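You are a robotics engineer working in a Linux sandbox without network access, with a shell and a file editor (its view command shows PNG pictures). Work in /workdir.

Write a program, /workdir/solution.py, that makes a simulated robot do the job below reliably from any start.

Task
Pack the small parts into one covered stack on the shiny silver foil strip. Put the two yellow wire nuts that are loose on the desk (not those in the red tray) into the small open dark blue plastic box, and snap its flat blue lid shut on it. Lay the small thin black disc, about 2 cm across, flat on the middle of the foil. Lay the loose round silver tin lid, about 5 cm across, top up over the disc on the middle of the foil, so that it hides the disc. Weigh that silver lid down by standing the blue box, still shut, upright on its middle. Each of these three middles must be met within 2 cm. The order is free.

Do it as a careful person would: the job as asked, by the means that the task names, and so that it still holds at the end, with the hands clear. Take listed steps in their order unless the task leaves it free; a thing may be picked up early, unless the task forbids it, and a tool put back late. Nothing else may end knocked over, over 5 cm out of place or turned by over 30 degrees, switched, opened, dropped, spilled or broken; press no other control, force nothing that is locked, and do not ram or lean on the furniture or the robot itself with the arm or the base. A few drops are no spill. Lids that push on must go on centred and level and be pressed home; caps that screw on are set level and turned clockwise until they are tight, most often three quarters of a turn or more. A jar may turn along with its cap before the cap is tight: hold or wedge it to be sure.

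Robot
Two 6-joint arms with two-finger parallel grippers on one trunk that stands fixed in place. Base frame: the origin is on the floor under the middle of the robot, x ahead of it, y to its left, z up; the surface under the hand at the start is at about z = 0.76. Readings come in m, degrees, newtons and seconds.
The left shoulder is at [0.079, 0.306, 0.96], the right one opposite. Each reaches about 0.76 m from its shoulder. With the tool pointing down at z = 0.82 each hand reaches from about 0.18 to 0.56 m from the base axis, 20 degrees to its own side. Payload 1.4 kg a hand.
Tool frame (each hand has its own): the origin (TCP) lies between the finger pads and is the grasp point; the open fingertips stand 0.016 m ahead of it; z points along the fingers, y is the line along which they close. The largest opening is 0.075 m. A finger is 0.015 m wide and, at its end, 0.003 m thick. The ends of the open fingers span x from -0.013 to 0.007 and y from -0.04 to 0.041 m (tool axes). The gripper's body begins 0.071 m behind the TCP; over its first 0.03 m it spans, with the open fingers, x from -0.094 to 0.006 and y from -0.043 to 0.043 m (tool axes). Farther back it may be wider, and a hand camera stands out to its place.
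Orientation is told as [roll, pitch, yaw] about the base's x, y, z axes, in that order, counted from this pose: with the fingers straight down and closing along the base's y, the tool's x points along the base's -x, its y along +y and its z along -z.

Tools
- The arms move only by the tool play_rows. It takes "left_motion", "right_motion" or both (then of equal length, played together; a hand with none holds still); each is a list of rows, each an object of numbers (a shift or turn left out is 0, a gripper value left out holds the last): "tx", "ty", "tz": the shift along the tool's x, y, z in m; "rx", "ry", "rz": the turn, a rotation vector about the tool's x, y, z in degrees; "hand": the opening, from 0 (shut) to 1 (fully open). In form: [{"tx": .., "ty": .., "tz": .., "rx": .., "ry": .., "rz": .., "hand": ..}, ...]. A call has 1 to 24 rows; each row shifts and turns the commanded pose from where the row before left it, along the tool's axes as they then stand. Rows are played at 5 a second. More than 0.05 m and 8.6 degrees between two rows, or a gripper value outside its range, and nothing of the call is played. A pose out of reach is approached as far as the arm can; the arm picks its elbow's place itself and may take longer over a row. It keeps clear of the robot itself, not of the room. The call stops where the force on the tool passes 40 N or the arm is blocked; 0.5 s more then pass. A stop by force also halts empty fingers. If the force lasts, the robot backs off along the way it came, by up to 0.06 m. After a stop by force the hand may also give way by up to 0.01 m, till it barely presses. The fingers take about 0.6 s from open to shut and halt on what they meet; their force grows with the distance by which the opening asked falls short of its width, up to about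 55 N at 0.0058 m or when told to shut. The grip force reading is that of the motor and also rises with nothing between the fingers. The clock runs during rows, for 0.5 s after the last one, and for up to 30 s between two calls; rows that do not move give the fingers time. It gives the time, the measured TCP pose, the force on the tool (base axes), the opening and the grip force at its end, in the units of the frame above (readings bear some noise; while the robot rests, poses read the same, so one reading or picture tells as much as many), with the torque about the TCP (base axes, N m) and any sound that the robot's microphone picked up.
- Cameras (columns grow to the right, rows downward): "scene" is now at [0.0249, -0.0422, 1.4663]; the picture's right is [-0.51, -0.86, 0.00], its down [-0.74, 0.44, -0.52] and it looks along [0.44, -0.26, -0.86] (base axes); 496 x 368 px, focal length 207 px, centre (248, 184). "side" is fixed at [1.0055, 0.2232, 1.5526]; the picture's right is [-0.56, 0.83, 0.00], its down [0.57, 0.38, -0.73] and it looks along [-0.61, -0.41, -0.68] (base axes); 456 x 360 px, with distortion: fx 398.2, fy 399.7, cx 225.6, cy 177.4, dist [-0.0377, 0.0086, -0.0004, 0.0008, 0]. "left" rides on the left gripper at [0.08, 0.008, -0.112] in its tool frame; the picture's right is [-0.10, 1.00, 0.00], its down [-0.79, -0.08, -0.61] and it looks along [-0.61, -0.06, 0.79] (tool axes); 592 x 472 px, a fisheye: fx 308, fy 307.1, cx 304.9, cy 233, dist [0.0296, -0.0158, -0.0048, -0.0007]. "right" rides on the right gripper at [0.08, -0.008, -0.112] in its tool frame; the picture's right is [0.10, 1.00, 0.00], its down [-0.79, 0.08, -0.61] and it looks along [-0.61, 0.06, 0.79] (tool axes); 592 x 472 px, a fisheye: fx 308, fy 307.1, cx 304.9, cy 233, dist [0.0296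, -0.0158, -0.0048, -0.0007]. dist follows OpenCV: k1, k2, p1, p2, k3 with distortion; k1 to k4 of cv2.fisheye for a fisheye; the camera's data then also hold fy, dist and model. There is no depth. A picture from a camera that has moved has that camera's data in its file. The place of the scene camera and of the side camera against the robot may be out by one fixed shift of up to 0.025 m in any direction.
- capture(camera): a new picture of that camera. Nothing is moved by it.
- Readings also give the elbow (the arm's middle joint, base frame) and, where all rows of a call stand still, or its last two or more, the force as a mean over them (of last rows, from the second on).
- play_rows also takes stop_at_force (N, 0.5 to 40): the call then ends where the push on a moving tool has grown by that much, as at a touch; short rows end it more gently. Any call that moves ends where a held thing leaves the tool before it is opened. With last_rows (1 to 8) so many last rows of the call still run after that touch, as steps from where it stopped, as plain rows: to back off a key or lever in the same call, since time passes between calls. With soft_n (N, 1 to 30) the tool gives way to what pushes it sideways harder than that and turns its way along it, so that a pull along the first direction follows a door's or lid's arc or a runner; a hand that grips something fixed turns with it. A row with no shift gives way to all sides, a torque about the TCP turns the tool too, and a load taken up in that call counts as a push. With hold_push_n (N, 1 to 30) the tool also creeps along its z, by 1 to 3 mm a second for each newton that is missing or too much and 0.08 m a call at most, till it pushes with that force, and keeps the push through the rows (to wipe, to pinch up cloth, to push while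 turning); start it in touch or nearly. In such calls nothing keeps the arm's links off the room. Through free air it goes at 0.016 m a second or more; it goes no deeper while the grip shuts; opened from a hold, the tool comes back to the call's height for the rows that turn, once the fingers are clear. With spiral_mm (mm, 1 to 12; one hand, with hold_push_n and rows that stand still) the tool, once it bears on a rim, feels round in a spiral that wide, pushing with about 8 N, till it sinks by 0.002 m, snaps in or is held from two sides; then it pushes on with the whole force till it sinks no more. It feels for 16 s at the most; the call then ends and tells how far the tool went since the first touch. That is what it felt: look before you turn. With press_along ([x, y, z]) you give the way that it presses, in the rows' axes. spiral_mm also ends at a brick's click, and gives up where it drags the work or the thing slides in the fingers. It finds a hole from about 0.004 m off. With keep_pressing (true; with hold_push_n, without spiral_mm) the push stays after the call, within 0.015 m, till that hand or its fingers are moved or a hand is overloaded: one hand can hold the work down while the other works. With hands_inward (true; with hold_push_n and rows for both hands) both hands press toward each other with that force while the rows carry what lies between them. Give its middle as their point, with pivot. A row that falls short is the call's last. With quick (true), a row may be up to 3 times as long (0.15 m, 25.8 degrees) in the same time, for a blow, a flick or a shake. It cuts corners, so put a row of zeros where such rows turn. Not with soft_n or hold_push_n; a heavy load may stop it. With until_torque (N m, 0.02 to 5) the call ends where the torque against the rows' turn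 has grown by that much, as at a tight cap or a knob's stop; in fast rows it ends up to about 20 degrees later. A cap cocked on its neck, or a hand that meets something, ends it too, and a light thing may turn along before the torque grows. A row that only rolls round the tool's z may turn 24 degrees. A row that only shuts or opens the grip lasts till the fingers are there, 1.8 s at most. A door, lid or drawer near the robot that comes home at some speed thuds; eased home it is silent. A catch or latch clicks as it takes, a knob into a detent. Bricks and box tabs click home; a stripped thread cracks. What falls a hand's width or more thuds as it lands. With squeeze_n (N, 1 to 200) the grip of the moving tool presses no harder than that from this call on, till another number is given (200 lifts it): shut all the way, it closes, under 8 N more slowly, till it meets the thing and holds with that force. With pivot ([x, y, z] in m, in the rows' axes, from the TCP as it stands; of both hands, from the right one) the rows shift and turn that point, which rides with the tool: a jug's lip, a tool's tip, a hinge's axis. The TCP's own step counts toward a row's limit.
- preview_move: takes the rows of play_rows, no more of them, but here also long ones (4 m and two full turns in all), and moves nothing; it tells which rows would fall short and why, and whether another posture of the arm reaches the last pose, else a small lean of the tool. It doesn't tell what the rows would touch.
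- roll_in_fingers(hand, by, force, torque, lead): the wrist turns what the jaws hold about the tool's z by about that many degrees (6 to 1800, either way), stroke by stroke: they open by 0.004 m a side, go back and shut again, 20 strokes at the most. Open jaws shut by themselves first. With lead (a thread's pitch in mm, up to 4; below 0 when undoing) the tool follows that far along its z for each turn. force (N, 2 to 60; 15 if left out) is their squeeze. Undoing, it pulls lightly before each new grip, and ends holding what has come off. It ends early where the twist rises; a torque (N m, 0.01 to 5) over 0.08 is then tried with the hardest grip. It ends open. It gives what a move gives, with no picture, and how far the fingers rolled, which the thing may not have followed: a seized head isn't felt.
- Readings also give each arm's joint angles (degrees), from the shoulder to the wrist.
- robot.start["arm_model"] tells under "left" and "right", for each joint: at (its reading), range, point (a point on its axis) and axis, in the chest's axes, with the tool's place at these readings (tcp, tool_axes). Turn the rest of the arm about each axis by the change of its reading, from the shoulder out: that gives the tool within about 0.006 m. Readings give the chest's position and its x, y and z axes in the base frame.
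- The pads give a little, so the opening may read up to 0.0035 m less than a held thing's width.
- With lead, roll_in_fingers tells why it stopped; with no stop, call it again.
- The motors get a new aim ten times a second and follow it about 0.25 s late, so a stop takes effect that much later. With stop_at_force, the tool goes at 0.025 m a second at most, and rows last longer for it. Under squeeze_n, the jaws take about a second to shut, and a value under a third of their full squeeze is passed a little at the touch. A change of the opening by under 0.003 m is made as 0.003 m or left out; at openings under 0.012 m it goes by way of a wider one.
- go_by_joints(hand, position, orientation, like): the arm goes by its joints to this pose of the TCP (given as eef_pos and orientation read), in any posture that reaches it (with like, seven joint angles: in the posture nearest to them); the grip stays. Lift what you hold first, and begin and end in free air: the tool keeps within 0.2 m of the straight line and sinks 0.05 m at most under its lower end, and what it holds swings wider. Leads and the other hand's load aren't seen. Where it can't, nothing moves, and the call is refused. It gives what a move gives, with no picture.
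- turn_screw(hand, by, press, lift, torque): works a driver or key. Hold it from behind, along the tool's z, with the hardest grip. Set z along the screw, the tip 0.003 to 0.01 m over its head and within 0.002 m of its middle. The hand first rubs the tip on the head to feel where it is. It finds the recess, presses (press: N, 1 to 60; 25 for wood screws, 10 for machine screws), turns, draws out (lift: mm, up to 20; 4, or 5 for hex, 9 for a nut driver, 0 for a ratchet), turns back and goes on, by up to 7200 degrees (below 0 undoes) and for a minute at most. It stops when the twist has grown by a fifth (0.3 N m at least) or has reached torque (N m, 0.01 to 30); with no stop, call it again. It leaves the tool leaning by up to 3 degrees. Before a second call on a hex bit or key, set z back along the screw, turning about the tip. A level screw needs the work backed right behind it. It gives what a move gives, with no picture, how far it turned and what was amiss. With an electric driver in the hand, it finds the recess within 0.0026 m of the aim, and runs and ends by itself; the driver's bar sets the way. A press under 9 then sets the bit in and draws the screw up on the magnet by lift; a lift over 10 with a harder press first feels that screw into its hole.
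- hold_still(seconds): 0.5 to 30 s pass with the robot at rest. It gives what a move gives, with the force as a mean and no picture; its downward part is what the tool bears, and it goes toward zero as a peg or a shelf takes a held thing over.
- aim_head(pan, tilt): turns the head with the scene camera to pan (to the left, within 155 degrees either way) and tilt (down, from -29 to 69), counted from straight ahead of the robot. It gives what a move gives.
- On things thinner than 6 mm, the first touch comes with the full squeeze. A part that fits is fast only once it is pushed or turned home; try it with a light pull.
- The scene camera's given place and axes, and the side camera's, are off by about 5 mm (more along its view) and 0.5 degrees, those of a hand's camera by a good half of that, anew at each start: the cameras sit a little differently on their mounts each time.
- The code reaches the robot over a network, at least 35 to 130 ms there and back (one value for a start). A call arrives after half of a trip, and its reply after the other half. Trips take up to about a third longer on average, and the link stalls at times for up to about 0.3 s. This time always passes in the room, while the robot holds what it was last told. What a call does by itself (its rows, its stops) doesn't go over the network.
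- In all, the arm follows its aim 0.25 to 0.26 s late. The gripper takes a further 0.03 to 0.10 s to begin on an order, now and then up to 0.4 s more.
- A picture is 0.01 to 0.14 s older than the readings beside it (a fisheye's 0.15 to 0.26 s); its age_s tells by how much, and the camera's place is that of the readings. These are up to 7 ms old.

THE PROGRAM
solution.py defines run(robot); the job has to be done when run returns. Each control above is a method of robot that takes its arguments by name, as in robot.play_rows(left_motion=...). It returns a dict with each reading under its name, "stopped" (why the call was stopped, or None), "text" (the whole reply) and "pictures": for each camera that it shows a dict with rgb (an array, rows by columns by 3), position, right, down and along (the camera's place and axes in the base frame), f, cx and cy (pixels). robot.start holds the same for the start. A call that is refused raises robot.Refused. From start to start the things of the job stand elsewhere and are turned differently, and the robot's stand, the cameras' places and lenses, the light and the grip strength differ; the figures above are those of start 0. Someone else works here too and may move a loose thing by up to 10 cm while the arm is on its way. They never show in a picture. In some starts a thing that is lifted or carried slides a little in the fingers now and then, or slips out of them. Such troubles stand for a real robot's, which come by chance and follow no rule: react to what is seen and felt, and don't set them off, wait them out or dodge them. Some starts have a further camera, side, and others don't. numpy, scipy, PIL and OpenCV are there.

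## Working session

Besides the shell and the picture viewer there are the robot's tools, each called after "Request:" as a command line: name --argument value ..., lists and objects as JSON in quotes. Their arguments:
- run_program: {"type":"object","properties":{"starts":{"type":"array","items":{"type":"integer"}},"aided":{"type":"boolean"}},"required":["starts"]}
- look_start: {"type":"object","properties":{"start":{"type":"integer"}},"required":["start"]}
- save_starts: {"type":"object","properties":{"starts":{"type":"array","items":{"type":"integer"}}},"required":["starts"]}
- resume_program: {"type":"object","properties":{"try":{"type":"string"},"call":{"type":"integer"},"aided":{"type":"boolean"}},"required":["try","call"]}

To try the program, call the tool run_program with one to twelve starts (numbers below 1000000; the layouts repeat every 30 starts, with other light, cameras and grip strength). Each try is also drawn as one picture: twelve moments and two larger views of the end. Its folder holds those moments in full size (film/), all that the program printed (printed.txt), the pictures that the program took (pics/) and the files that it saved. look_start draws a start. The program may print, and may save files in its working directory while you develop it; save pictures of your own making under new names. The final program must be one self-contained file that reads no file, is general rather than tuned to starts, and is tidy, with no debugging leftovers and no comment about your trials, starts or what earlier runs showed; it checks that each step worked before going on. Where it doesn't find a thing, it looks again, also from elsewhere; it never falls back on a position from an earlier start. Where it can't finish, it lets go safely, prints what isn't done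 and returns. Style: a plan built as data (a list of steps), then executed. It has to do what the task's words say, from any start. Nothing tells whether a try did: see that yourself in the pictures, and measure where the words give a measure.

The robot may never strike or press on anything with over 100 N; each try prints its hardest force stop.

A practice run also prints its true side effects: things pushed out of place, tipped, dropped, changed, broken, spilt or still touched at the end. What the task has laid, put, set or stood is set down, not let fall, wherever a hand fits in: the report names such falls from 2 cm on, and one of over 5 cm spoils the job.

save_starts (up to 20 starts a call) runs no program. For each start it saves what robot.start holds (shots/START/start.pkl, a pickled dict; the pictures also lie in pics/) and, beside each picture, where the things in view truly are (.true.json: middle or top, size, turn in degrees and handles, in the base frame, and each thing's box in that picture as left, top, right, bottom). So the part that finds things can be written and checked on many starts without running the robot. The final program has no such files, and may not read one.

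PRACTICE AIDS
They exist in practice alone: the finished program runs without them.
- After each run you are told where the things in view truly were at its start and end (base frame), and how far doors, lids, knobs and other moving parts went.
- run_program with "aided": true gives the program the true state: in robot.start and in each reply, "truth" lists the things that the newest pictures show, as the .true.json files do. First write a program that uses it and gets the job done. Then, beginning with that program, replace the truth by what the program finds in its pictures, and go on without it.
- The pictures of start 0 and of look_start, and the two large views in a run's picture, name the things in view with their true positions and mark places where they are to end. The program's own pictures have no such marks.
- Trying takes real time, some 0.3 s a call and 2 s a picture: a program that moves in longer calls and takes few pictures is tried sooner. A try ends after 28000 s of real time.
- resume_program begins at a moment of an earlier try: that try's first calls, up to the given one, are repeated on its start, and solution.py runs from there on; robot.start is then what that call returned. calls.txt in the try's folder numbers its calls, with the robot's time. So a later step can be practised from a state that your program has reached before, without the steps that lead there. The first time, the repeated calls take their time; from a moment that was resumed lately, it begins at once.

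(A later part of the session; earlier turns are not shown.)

```bash
cd /workdir && cat src/90_job.py dev/tail.py dev/drop.py dev/sum.sh dev/n.sh; ls runs | tail -50 | tr '\n' ' '
```

```text
# ---------------------------------------------------------------- the job

THINGS = {                                     # in the order in which they are sought
    "blue box": (OPEN_BOX,),
    "blue lid": (BOX_LID,),
    "tin lid": (TIN_LID,),
    "black disc": (DISC,),
    "first wire nut": (NUT, FALLEN_NUT),
    "second wire nut": (NUT, FALLEN_NUT),
    "foil": (FOIL,),
}

PLAN = [                                       # thing, way of placing it, where
    ("first wire nut", Inside, "blue box"),
    ("second wire nut", Inside, "blue box"),
    ("blue lid", SnapOn, "blue box"),
    ("black disc", OnTop, "foil"),
    ("tin lid", Over, "black disc"),
    ("blue box", OnTop, "tin lid"),
]
ATTEMPTS = 10                                  # at each step
SEARCHES = 2                                   # for a thing, before it is given up
MIDDLE = np.array([0.33, 0.0])                 # both hands reach here


@dataclass(eq=False)
class Step:
    thing: Thing
    placing: OnTop
    attempts: int = 0

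    def done(self):
        return self.placing.done(self.thing)

    def open(self):
        return not self.done() and self.attempts < ATTEMPTS


def find_missing(worker, step):
    """Seek whatever is not where it was: the step's own things, and the others once."""
    needed = (step.placing.base, step.thing)
    for thing in worker.scene.missing():
        if not thing.known and thing.searches < (SEARCHES if thing in needed else 1):
            if thing is step.thing:
                step.placing.locate(worker, thing)
            else:
                worker.locate(thing)
    for thing in needed:
        if not thing.known:
            if thing.searches >= SEARCHES:
                step.attempts = ATTEMPTS
            raise Setback(f"the {thing.name} was not found")


def attempt(worker, step, later):
    """Do the step, or what has to come before it: clear the way, or bring its thing within reach."""
    scene, thing, base = worker.scene, step.thing, step.placing.base
    find_missing(worker, step)
    if step.done():
        return
    if scene.hold and (scene.hold.thing is not thing or scene.hold.placings > 2):
        worker.put_away()
    blocking = [other for other in scene.exposed(thing, base) if other in later and other.top > base.top
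                and (other in scene.pile(base) or other in scene.pile(thing) and other.top > thing.top)]
    if blocking and not scene.hold:
        moved = max(blocking, key=lambda other: other.top)
        worker.carry(moved, OnDesk(worker.free_spot(moved, MIDDLE)))
    elif not worker.carry(thing, step.placing):
        worker.carry(thing, OnDesk(worker.free_spot(thing, MIDDLE)))


def succeeds(worker, action, *arguments):
    """Run the action from a safe state, and tell whether it came to its end."""
    try:
        worker.recover()
        action(worker, *arguments)
    except (Setback, worker.robot.Refused) as setback:
        print("Setback:", setback)
        return False
    return True


def run(robot):
    things = {name: Thing(name, shapes) for name, shapes in THINGS.items()}
    worker = Worker(robot, list(things.values()))
    steps = [Step(things[name], way(worker.scene, things[base])) for name, way, base in PLAN]
    if succeeds(worker, Worker.begin):
        while step := next((step for step in steps if step.open()), None):
            step.attempts += 1
            succeeds(worker, attempt, step, [other.thing for other in steps[steps.index(step) + 1:]])
    for unload in (Worker.put_away, Worker.put_away, Worker.put_straight_down, Worker.put_straight_down):
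        if succeeds(worker, Worker.stand_down, unload):
            break
    for step in steps:
        if not step.done():
            print(f"Not done: the {step.thing.name} is not in its place")


# ======== development wrapper
import pickle, time, traceback, zlib
_NAMES={'blue box':'blue pill box','blue lid':'blue pill box lid','tin lid':'wide screw tin lid','black disc':'lens cap','first wire nut':'yellow wire nut','second wire nut':'yellow wire nut','foil':'antistatic bag'}
_CAP=560;_LOG=[];_NOTES=[];_ROB=[None]
def _note(*a):
    _NOTES.append('%4d '%len(_LOG)+' '.join(str(x) for x in a))
    if getattr(_ROB[0],'echo',False): _print(_NOTES[-1])
def _f(v,k=1,d=1): return '['+' '.join(f'{x*k:.{d}f}' for x in np.ravel(v))+']'
def _aim(a): return _f(a[:3],1000,0)+_f(a[3:],1/DEG,0)
class _Rec:
    def __init__(s,r): s.r=r;s.start=r.start;s.Refused=r.Refused;s.truth=None
    def __getattr__(s,n):
        if n=='echo': return getattr(s.r,'__dict__',{}).get('echo',False)
        f=getattr(s.r,n)
        def g(**k):
            if len(_LOG)>_CAP: raise KeyboardInterrupt('cap')
            try: out=f(**k)
            except s.Refused as e: _LOG.append((n,k,('refused',str(e))));_note('REFUSED',n,e);raise
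            keep=dict(out)
            if n!='capture': keep.pop('pictures',None);keep.pop('truth',None)
            else: s.truth=out.get('truth')
            _LOG.append((n,k,keep))
            if out.get('stopped') or out.get('heard'): _note('!!',n,out.get('stopped'),out.get('heard'))
            if n=='preview_move' and 'fall short' in out['text']: _note('preview:',out['text'][:200])
            return out
        return g
def _wrap(c,n,before=None,after=None):
    f=getattr(c,n)
    def g(*a,**k):
        if before: before(*a,**k)
        r=f(*a,**k)
        if after: after(r,*a,**k)
        return r
    setattr(c,n,g)
def _tr(names):
    return ' '.join(f"{t['name'][-8:]}{_f(t['centre'],1000,0)}y{t.get('yaw')}t{t.get('tilt')}" for t in (_ROB[0].truth or []) if t['name'] in names)
_SC={}
def _after_refit(r,s,view,thing,*a): _SC.setdefault(thing.name,round(r.score,2))
def _after_look(v,w,arm):
    _note('look',arm.side,_aim(arm.aim),'slack',_f(v.slack[:3],1e3),_f(v.slack[3:],1/DEG,2),' '.join(f"{t.name.split()[0] if 'nut' in t.name else t.name.split()[-1]}:{_SC.get(t.name,'-')}{'' if t.seen_in is v else '?'}" for t in w.scene.things if t.name in _SC))
    if _ROB[0].truth: _note('     truth',_tr(set(_NAMES.values())))
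    _note('     mine ',' '.join(f"{t.name.split()[-1]}{_f(t.pose[:3,3],1000)}y{yaw_of(t.pose)/DEG:.1f}" for t in w.scene.things if t.seen_in is v),('hold '+_f(w.scene.hold.pose[:3,3],1e3)+_f(turn_vector(w.scene.hold.pose[:3,:3]),1/DEG)) if w.scene.hold else '')
_wrap(Scene,'refit',after=_after_refit)
_wrap(Worker,'look',before=lambda *a:_SC.clear(),after=_after_look)
_wrap(Worker,'plan',after=lambda r,w,t,p:_note('PLAN',t.name,type(p).__name__,r and (r[0].arm.side,_aim(r[1].aim),r[0].span,round(float(r[1].cost),1))))
_wrap(Worker,'best_release',after=lambda r,w,p:_note('release',_aim(r.aim),round(float(r.cost),1)))
_wrap(Worker,'lower',after=lambda r,w,arm,aim,**k:_note('lowered err',_f((arm.present_aim()-aim)[:3],1e3),_f((arm.present_aim()-aim)[3:],1/DEG,2),'F',arm.reading('force')))
_wrap(Worker,'take_stock',after=lambda r,w,v:_note('stock',[(t.name,t.known and _f(t.place,1e3,0)) for t in w.scene.things],[_f(a.errors[6:9],1e3) for a in w.arms]))
_print=print
def print(*a):
    _NOTES.append('%4d PRINT '%len(_LOG)+' '.join(map(str,a)));_print(*a)
_wrap(Scene,'search',after=lambda r,s,t,v:_note('search',t.name,len(v),r,r and (_f(t.pose[:3,3],1e3,0),t.shape is FALLEN_NUT)))
_wrap(View,'plate_edge',after=lambda r,v:_note('plate edge',round(r,4)))
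_wrap(Arm,'grip',after=lambda r,a,o,**k:_note('grip',round(o,4),'->',a.width))
_wrap(SnapOn,'seat',after=lambda r,s,arm,aim:_note('seated',_f(-arm.miss(),1e3),_f((arm.present_aim()-aim)[3:],1/DEG,2)))
_cc=cv2.connectedComponentsWithStats
def _cc2(m,*a,**k):
    r=_cc(m,*a,**k);_note('blobs',r[2][1:,4]//4);return r
cv2.connectedComponentsWithStats=_cc2
_wrap(Arm,'push_down',after=lambda r,a,f:_note('push',f,_f((a.present_aim()-a.aim)[:3],1e3,2),a.reading('force'),a.reply.get('heard')))
_run=run
def run(robot):
    _LOG.clear();_NOTES.clear();r=_ROB[0]=_Rec(robot);t0=time.time()
    try: _run(r)
    except BaseException as e:
        _note(traceback.format_exc())
        if r.echo: raise
        print('CRASH',traceback.format_exc()[-400:])
    finally:
        if not r.echo:
            _note('real',round(time.time()-t0),'cpu',round(time.process_time()))
            open('notes.txt','w').write('\n'.join(_NOTES)+'\n')
            open('log.z','wb').write(zlib.compress(pickle.dumps((robot.start,_LOG)),1))

# ======== development: let go of loads in mid-carry, to exercise the recovery
_CAP=1000
_DROPS={'first wire nut':0.5,'second wire nut':0.5,'blue lid':0.8,'black disc':0.6,'tin lid':0.6,'blue box':1.0}
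_D={}
_travel=Worker.travel
def _travel2(w,arm,goal):
    hold=w.scene.hold
    if 'rng' not in _D: _D['rng']=np.random.default_rng(zlib.crc32(repr((w.robot.start['left_eef_pos'],w.robot.start['right_eef_pos'])).encode())+_SEED)
    rng=_D['rng']
    if hold and hold.arm is arm:
        if hold.thing.name not in _D: _D[hold.thing.name]=[int(rng.integers(2)),rng.random()] if rng.random()<_DROPS[hold.thing.name] else [-1,0]
        d=_D[hold.thing.name];d[0]-=1
        if d[0]==-1:
            w.engage(arm);way=lowest_way(arm,goal,w.floor(arm));k=1+int(d[1]*(len(way)-1))
            if way[0][2] > arm.aim[2] + 0.002: arm.move(raised(arm.aim, 0.002), way[0], pace=0.012)
            rt=arm.rows_through
            def rows(poses):
                r=rt(poses);r[max(0,len(r)-2)]['hand']=min(1,(hold.span+0.012)/0.075);return r
            if k>12: arm.move(*way[1:k-8],pace=0.025)
            arm.rows_through=rows
            _note('DROP',hold.thing.name,_aim(way[k]))
            try: arm.move(*way[(k-8 if k>12 else 1):k+1],pace=0.025)
            finally: del arm.rows_through
            arm.astray=True;arm.reply['stopped']='the held thing left the tool'
            raise Setback('dropped')
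    return _travel(w,arm,goal)
Worker.travel=_travel2
_SEED=0
#!/bin/bash
# sum.sh NNN : one line of key figures a start
for d in /workdir/runs/$1_*; do f=$d/notes.txt
echo "== $(basename $d) $(tail -1 $f) | seats $(grep -c seated $f) $(grep 'push [1-9][0-9]* .*snap' $f | awk '{print "snap@"$3}') | blobs $(grep blobs $f | cut -d'[' -f2 | tr -d '\n') | plans $(grep PLAN $f | sed "s/.*PLAN //; s/first wire nut/n/; s/second wire nut/n/; s/blue lid/lid/; s/black disc/disc/; s/tin lid/tin/; s/blue box/box/; s/ Inside\| SnapOn\| OnTop\| Over//; s/ ('\(.\)[a-z]*'.*\]\[\([-0-9]*\) \([-0-9]*\)\]', [0-9.]*, \([0-9.]*\))/:\1\3(\4)/" | tr '\n' ' ')"
grep "PRINT\|REFUSED\|Traceback\|!! play_rows [^N]" $f | cut -c1-150
done
#!/bin/bash
# n.sh RUN lo hi [all]: notes between two calls
f=$(ls -d /workdir/runs/$1*|head -1)/notes.txt
awk -v a=$2 -v b=$3 '$1+0>=a && $1+0<=b' $f | sed 's/ slack \[[^]]*\] \[[^]]*\]//; s/yNonetNone//; s/\.0t/t/g; s/wire //g; s/pill //; s/atic //; s/lens //' | if [ -n "$4" ]; then cat; else grep -v "truth\|mine"; fi | cut -c1-250
018_start0 018_start3 018_start4 018_start5 019_start0 019_start1 019_start3 019_start5 020_start10 020_start11 020_start12 020_start13 020_start2 020_start4 020_start6 020_start7 020_start8 020_start9 021_start12 021_start13 021_start14 021_start15 021_start16 021_start17 021_start18 021_start19 021_start20 021_start21 022_start10 022_start16 022_start18 022_start20 022_start22 022_start23 022_start24 022_start25 023_start26 023_start27 023_start28 023_start29 023_start30 023_start31 023_start32 023_start33 024_start34 024_start35 024_start36 024_start37 024_start38 024_start39 
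```

```bash
cd /workdir && ./mk.sh dev/tail.py && dev/n.sh 020_start6 90 400 | grep -v "^ *[0-9]* look\|preview" | cut -c1-170 | head -120; cat dev/slides.py dev/drops.py dev/calls.py dev/replay.py dev/cachev.py dev/pics.py
```

```text
1839 solution.py
  90 lowered err [0.3 -0.7 -0.4] [0.00 0.21] F [0.9, -1.8, 1.1]
  91 grip 0.0122 -> 0.0119
  92 grip 0 -> 0.0
  96 blobs [86]
  97 grip 0.031 -> 0.0311
  99 PLAN second nut Inside ('left', '[284 164 770][-30 0]', 0.011, 0.0)
 104 lowered err [-0.4 -0.4 0.1] [-0.24 -0.14] F [0.0, 0.5, 1.6]
 105 grip 0 -> 0.0078
 106 release [335 -3 790][-0 12] 1.1
 111 release [335 -3 790][-0 12] 1.1
 116 lowered err [-0.6 0.8 -0.2] [0.04 -0.17] F [-2.5, 2.5, 0.2]
 117 lowered err [0.7 -1.1 1.0] [0.16 0.05] F [1.6, -1.9, 1.7]
 118 grip 0.0122 -> 0.0124
 119 grip 0 -> 0.0
 123 blobs [110  88]
 126 grip 0.052 -> 0.0521
 128 PLAN blue lid SnapOn ('right', '[321 -131 760][90 0]', 0.032, 0.3)
 133 lowered err [1.0 0.6 0.2] [-0.22 0.05] F [-1.3, -1.9, 1.8]
 134 grip 0 -> 0.0313
 135 release [334 13 802][89 -0] 0.2
 140 release [334 14 802][89 -0] 0.2
 141 !! play_rows stopped in row 13 (right hand): the held thing left the tool; the commanded pose is now the measured one None
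 141 PRINT Setback: the right arm was stopped: stopped in row 13 (right hand): the held thing left the tool; the commanded pose is now the measured one
 144 grip 0.075 -> 0.0748
 153 search blue lid 3 True ('[327 17 802]', False)
 154 grip 0.052 -> 0.0516
 156 PLAN blue lid SnapOn ('right', '[327 17 802][98 0]', 0.032, 0.3)
 163 lowered err [-0.2 -0.3 -0.7] [0.16 0.06] F [-0.1, 0.7, 1.8]
 164 grip 0 -> 0.0313
 165 release [334 11 800][88 -0] 0.2
 169 PRINT Setback: the blue box is not where it was
 180 search blue box 3 True ('[326 11 760]', False)
 181 release [326 11 800][94 -0] 0.3
 186 release [326 10 800][94 -0] 0.2
 191 seated [0.1 0.8 1.2] [-0.01 0.18]
 192 push 8 [-0.66 1.01 0.01] [-0.2, -2.1, 6.4] None
 193 !! play_rows None snap
 193 push 16 [-1.22 0.78 -2.37] [-1.5, -2.1, 14.4] snap
 194 push 1 [0.34 0.13 0.02] [0.4, -0.3, 2.1] None
 195 grip 0.04 -> 0.0405
 202 grip 0.042 -> 0.0421
 204 PLAN black disc OnTop ('left', '[313 204 761][-15 0]', 0.022, 0.0)
 210 lowered err [-0.7 -0.5 -0.4] [-0.31 -0.11] F [3.1, -1.5, -0.5]
 211 grip 0 -> 0.0211
 212 release [238 -90 762][-60 -0] 0.0
 217 release [235 -88 762][-60 -0] 0.0
 222 lowered err [-0.1 -0.1 1.9] [-0.19 0.07] F [-2.9, 5.9, 0.7]
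 223 grip 0.03 -> 0.03
 228 grip 0.071 -> 0.0713
 230 PLAN tin lid Over ('left', '[221 41 762][-15 0]', 0.051, 1.2)
 236 lowered err [-0.2 0.9 -1.1] [-0.06 -0.11] F [0.1, -0.9, 1.1]
 237 grip 0 -> 0.0491
 238 release [234 -91 762][-60 -0] 0.0
 240 !! play_rows stopped in row 8 (left hand): the held thing left the tool; the commanded pose is now the measured one None
 240 PRINT Setback: the left arm was stopped: stopped in row 8 (left hand): the held thing left the tool; the commanded pose is now the measured one
 243 grip 0.075 -> 0.0751
 254 search tin lid 3 True ('[240 -51 761]', False)
 255 grip 0.071 -> 0.071
 257 PLAN tin lid Over ('right', '[240 -51 763][45 0]', 0.051, 0.1)
 262 lowered err [1.0 1.6 -0.1] [0.14 0.21] F [0.1, -0.9, 1.8]
 263 grip 0 -> 0.05
 264 release [232 -86 762][45 -0] 0.0
 265 !! play_rows stopped in row 4 (right hand): the held thing left the tool; the commanded pose is now the measured one None
 265 PRINT Setback: the right arm was stopped: stopped in row 4 (right hand): the held thing left the tool; the commanded pose is now the measured one
 268 grip 0.075 -> 0.0748
 277 search tin lid 3 True ('[243 -48 761]', False)
 278 grip 0.071 -> 0.0718
 280 PLAN tin lid Over ('right', '[243 -48 763][45 0]', 0.051, 0.0)
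 285 lowered err [-0.3 0.8 0.5] [0.09 0.19] F [0.2, 0.2, 2.7]
 286 grip 0 -> 0.0502
 287 release [232 -87 763][45 0] 0.0
 288 !! play_rows stopped in row 4 (right hand): the held thing left the tool; the commanded pose is now the measured one None
 288 PRINT Setback: the right arm was stopped: stopped in row 4 (right hand): the held thing left the tool; the commanded pose is now the measured one
 291 grip 0.075 -> 0.0751
 300 search tin lid 3 True ('[245 -44 761]', False)
 302 grip 0.071 -> 0.0713
 304 PLAN tin lid Over ('left', '[245 -44 763][-60 0]', 0.051, 0.0)
 312 lowered err [0.0 0.9 -1.2] [-0.00 -0.26] F [-1.2, 1.5, 1.1]
 313 grip 0 -> 0.05
 314 release [235 -84 762][-60 -0] 0.0
 319 release [233 -84 762][-60 -0] 0.0
 324 lowered err [0.7 -0.6 1.5] [-0.21 0.19] F [0.5, -0.5, 1.7]
 325 grip 0.059 -> 0.0589
 330 grip 0.052 -> 0.0529
 332 PLAN blue box OnTop ('left', '[325 12 784][-85 0]', 0.032, 0.2)
 337 lowered err [-0.3 -1.9 0.9] [-0.15 0.30] F [0.6, 0.2, 2.8]
 338 grip 0 -> 0.0308
 339 release [234 -85 794][-60 -0] 0.0
 344 release [234 -87 794][-60 -0] 0.0
 347 lowered err [0.1 -0.7 0.4] [-0.01 0.08] F [-0.8, 1.2, 0.8]
 348 grip 0.04 -> 0.0408
 354 real 1425 cpu 105
import sys,glob,re,numpy as np
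N={'first':('wire nut',9-10),'second':('wire nut',9-10),'blue lid':(' box lid',3),'black':('lens cap',3-1),'tin':(' tin lid',5-1.5),'blue box':('pill box',21-24)}
for r in sys.argv[1:]:
  for d in sorted(glob.glob(f'/workdir/runs/{r}_*')):
    try: L=open(d+'/notes.txt').read().split('\n')
    except: continue
    cur=None;out=[]
    for i,l in enumerate(L):
        if ' PLAN ' in l: cur=next(v for k,v in N.items() if 'PLAN '+k in l)
        if 'left the tool' in l and '!!' in l: out.append('SLIP:'+cur[0].strip())
        if ' look ' in l and i+2<len(L) and 'hold [' in L[i+2]:
            a=np.array(re.search(r'\[([^]]*)\]\[([^]]*)\]',l).group(1).split(),float)
            it=[(np.array(b.split(),float),t) for n,b,t in re.findall(r'(.{8})\[([^]]*)\]y[-0-9.A-Za-z]*t([0-9A-Za-z]*)',L[i+1]) if n==cur[0]]
            if not it: continue
            p,t=min(it,key=lambda x:np.linalg.norm(x[0]-a))
            dz=p[2]-a[2]-cur[1];lean=re.search(r'\]\[([^]]*)\]',l).group(1).split()[1]
            out.append(f'{cur[0].split()[0][:4]}:{dz:+.0f}/t{t}'+('' if lean in('0','-0') else f'(l{lean})'))
    print(d[-11:],' '.join(out))
"""drops.py NNN: for each drop, where the thing truly landed and what followed"""
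import sys,glob,re
N={'first':'wire nut','second':'wire nut','blue lid':' box lid','black':'lens cap','tin':' tin lid','blue box':'pill box'}
for d in sorted(glob.glob(f'/workdir/runs/{sys.argv[1]}_*')):
    try: L=open(d+'/notes.txt').read().split('\n')
    except: continue
    print('==',d[-11:],L[-2].strip())
    for i,l in enumerate(L):
        if ' DROP ' in l or '!! play_rows stopped' in l and 'left the tool' in l:
            nm=next((v for k,v in N.items() if 'DROP '+k in l),None)
            t=next((x for x in L[i:] if 'truth' in x and (nm is None or nm+'[' in x)),'')
            it=re.findall(r'(.{8})(\[[^]]*\])y([-0-9.A-Za-z]*)t([0-9A-Za-z]*)',t)
            base={'wire nut':'pill box',' box lid':'pill box','lens cap':'atic bag',' tin lid':'lens cap','pill box':' tin lid'}.get(nm)
            s=' '.join(f'{a.strip()}{b}y{c.replace(".0","")}t{e}' for a,b,c,e in it if nm is None or a in(nm,base))
            nx=next((x for x in L[i:] if ' search ' in x or 'blobs' in x),'')
            print(l[:50].strip(),'|',s.replace('yNonetNone',''),'|',nx.strip()[:70])
"""calls.py RUN side lo hi"""
import pickle,zlib,sys
start,log=pickle.loads(zlib.decompress(open('/workdir/runs/'+sys.argv[1]+'/log.z','rb').read()));s=sys.argv[2]
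for lo,hi in zip(sys.argv[3::2],sys.argv[4::2]):
  for i in range(int(lo)-1,int(hi)):
    n,k,r=log[i]
    if isinstance(r,dict) and n!='capture' and s+'_eef_pos' in r:
        t=r['text'];j=t.find('out of reach')
        print(i+1,r['time_s'],n[:4],[len(v) if isinstance(v,list) else v for v in k.values()],r[s+'_eef_pos'],r[s+'_orientation'],r[s+'_force'],r[s+'_gripper_width'],r[s+'_gripper_force'],t[j:j+150] if j>0 else '',(r['stopped'] or '')[:20],r.get('heard') or '')
"""Replay a recorded try offline with the present solution.py"""
import sys,pickle,zlib,numpy as np
sys.path.insert(0,'/workdir');sys.path.insert(0,'/workdir/dev')
import solution as S
from mont import mont
np.set_printoptions(precision=4,suppress=True,linewidth=200)
class Refused(Exception): pass
class End(BaseException): pass
class Fake:
    Refused=Refused
    def __init__(s,run,stop=None,echo=True):
        s.start,s.log=pickle.loads(zlib.decompress(open(run+'/log.z','rb').read()));s.i=0;s.echo=echo;s.stop=stop or len(s.log)
    def __getattr__(s,n):
        def g(**k):
            if s.i>=s.stop: raise End('end of log')
            m,kk,out=s.log[s.i]
            if m!=n: raise End(f'diverged at {s.i}: {n} for {m}')
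            s.i+=1
            if isinstance(out,tuple): raise Refused(out[1])
            return out
        return g
W=[];VIEWS=[];S._CAP=1e9
_i=S.Worker.__init__
def init(s,*a): _i(s,*a);W.append(s)
S.Worker.__init__=init
def replay(run,stop=None,echo=False):
    import io,contextlib
    f=Fake(run,stop)
    with contextlib.redirect_stdout(sys.stdout if echo else io.StringIO()):
        try: S.run(f)
        except End as e: print(e,file=sys.stderr)
    return W[-1]
def gam(rgb,g=0.7): return (255*(rgb[...,::-1]/255.)**g).astype('uint8')
if __name__=='__main__': replay(sys.argv[1],int(sys.argv[2]) if len(sys.argv)>2 else None,True)
"""cachev.py RUN stop: replay and keep all later views, with the scene's state at each, in /tmp/views_RUN.pkl"""
import sys,pickle,copy,os
sys.path.insert(0,'/workdir/dev')
import replay as R, solution as S
out=[]
f=S.Scene.update
def upd(s,view):
    v=copy.copy(view);v.arm=None;v.grain=v.bare=None
    out.append(dict(call=len(S._LOG),view=v,tool=view.tool(),things=[(t.name,t.known,t.pose,bool(t.cover)) for t in s.things],hold=s.hold and (s.hold.thing.name,s.hold.pose),truth=S._ROB[0].truth))
    f(s,view)
S.Scene.update=upd
R.replay('runs/'+sys.argv[1],int(sys.argv[2]))
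lo=int(sys.argv[3])
pickle.dump([o for o in out if o['call']>=lo],open(f'/tmp/views_{sys.argv[1]}.pkl','wb'))
print([o['call'] for o in out if o['call']>=lo])
"""pics.py RUN call... : the captures at these calls side by side"""
import sys,pickle,zlib,cv2,numpy as np
start,log=pickle.loads(zlib.decompress(open(sys.argv[1]+'/log.z','rb').read()))
ims=[]
for c in map(int,sys.argv[2:]):
    n,k,r=log[c-1];im=(255*(r['pictures'][k['camera']]['rgb'][...,::-1]/255.)**0.75).astype('uint8').copy()
    cv2.putText(im,str(c),(5,20),0,0.7,(255,255,255),2);ims.append(im)
while len(ims)%2: ims.append(ims[0]*0)
cv2.imwrite('view/pics.png',np.vstack([np.hstack(ims[i:i+2]) for i in range(0,len(ims),2)]))
```

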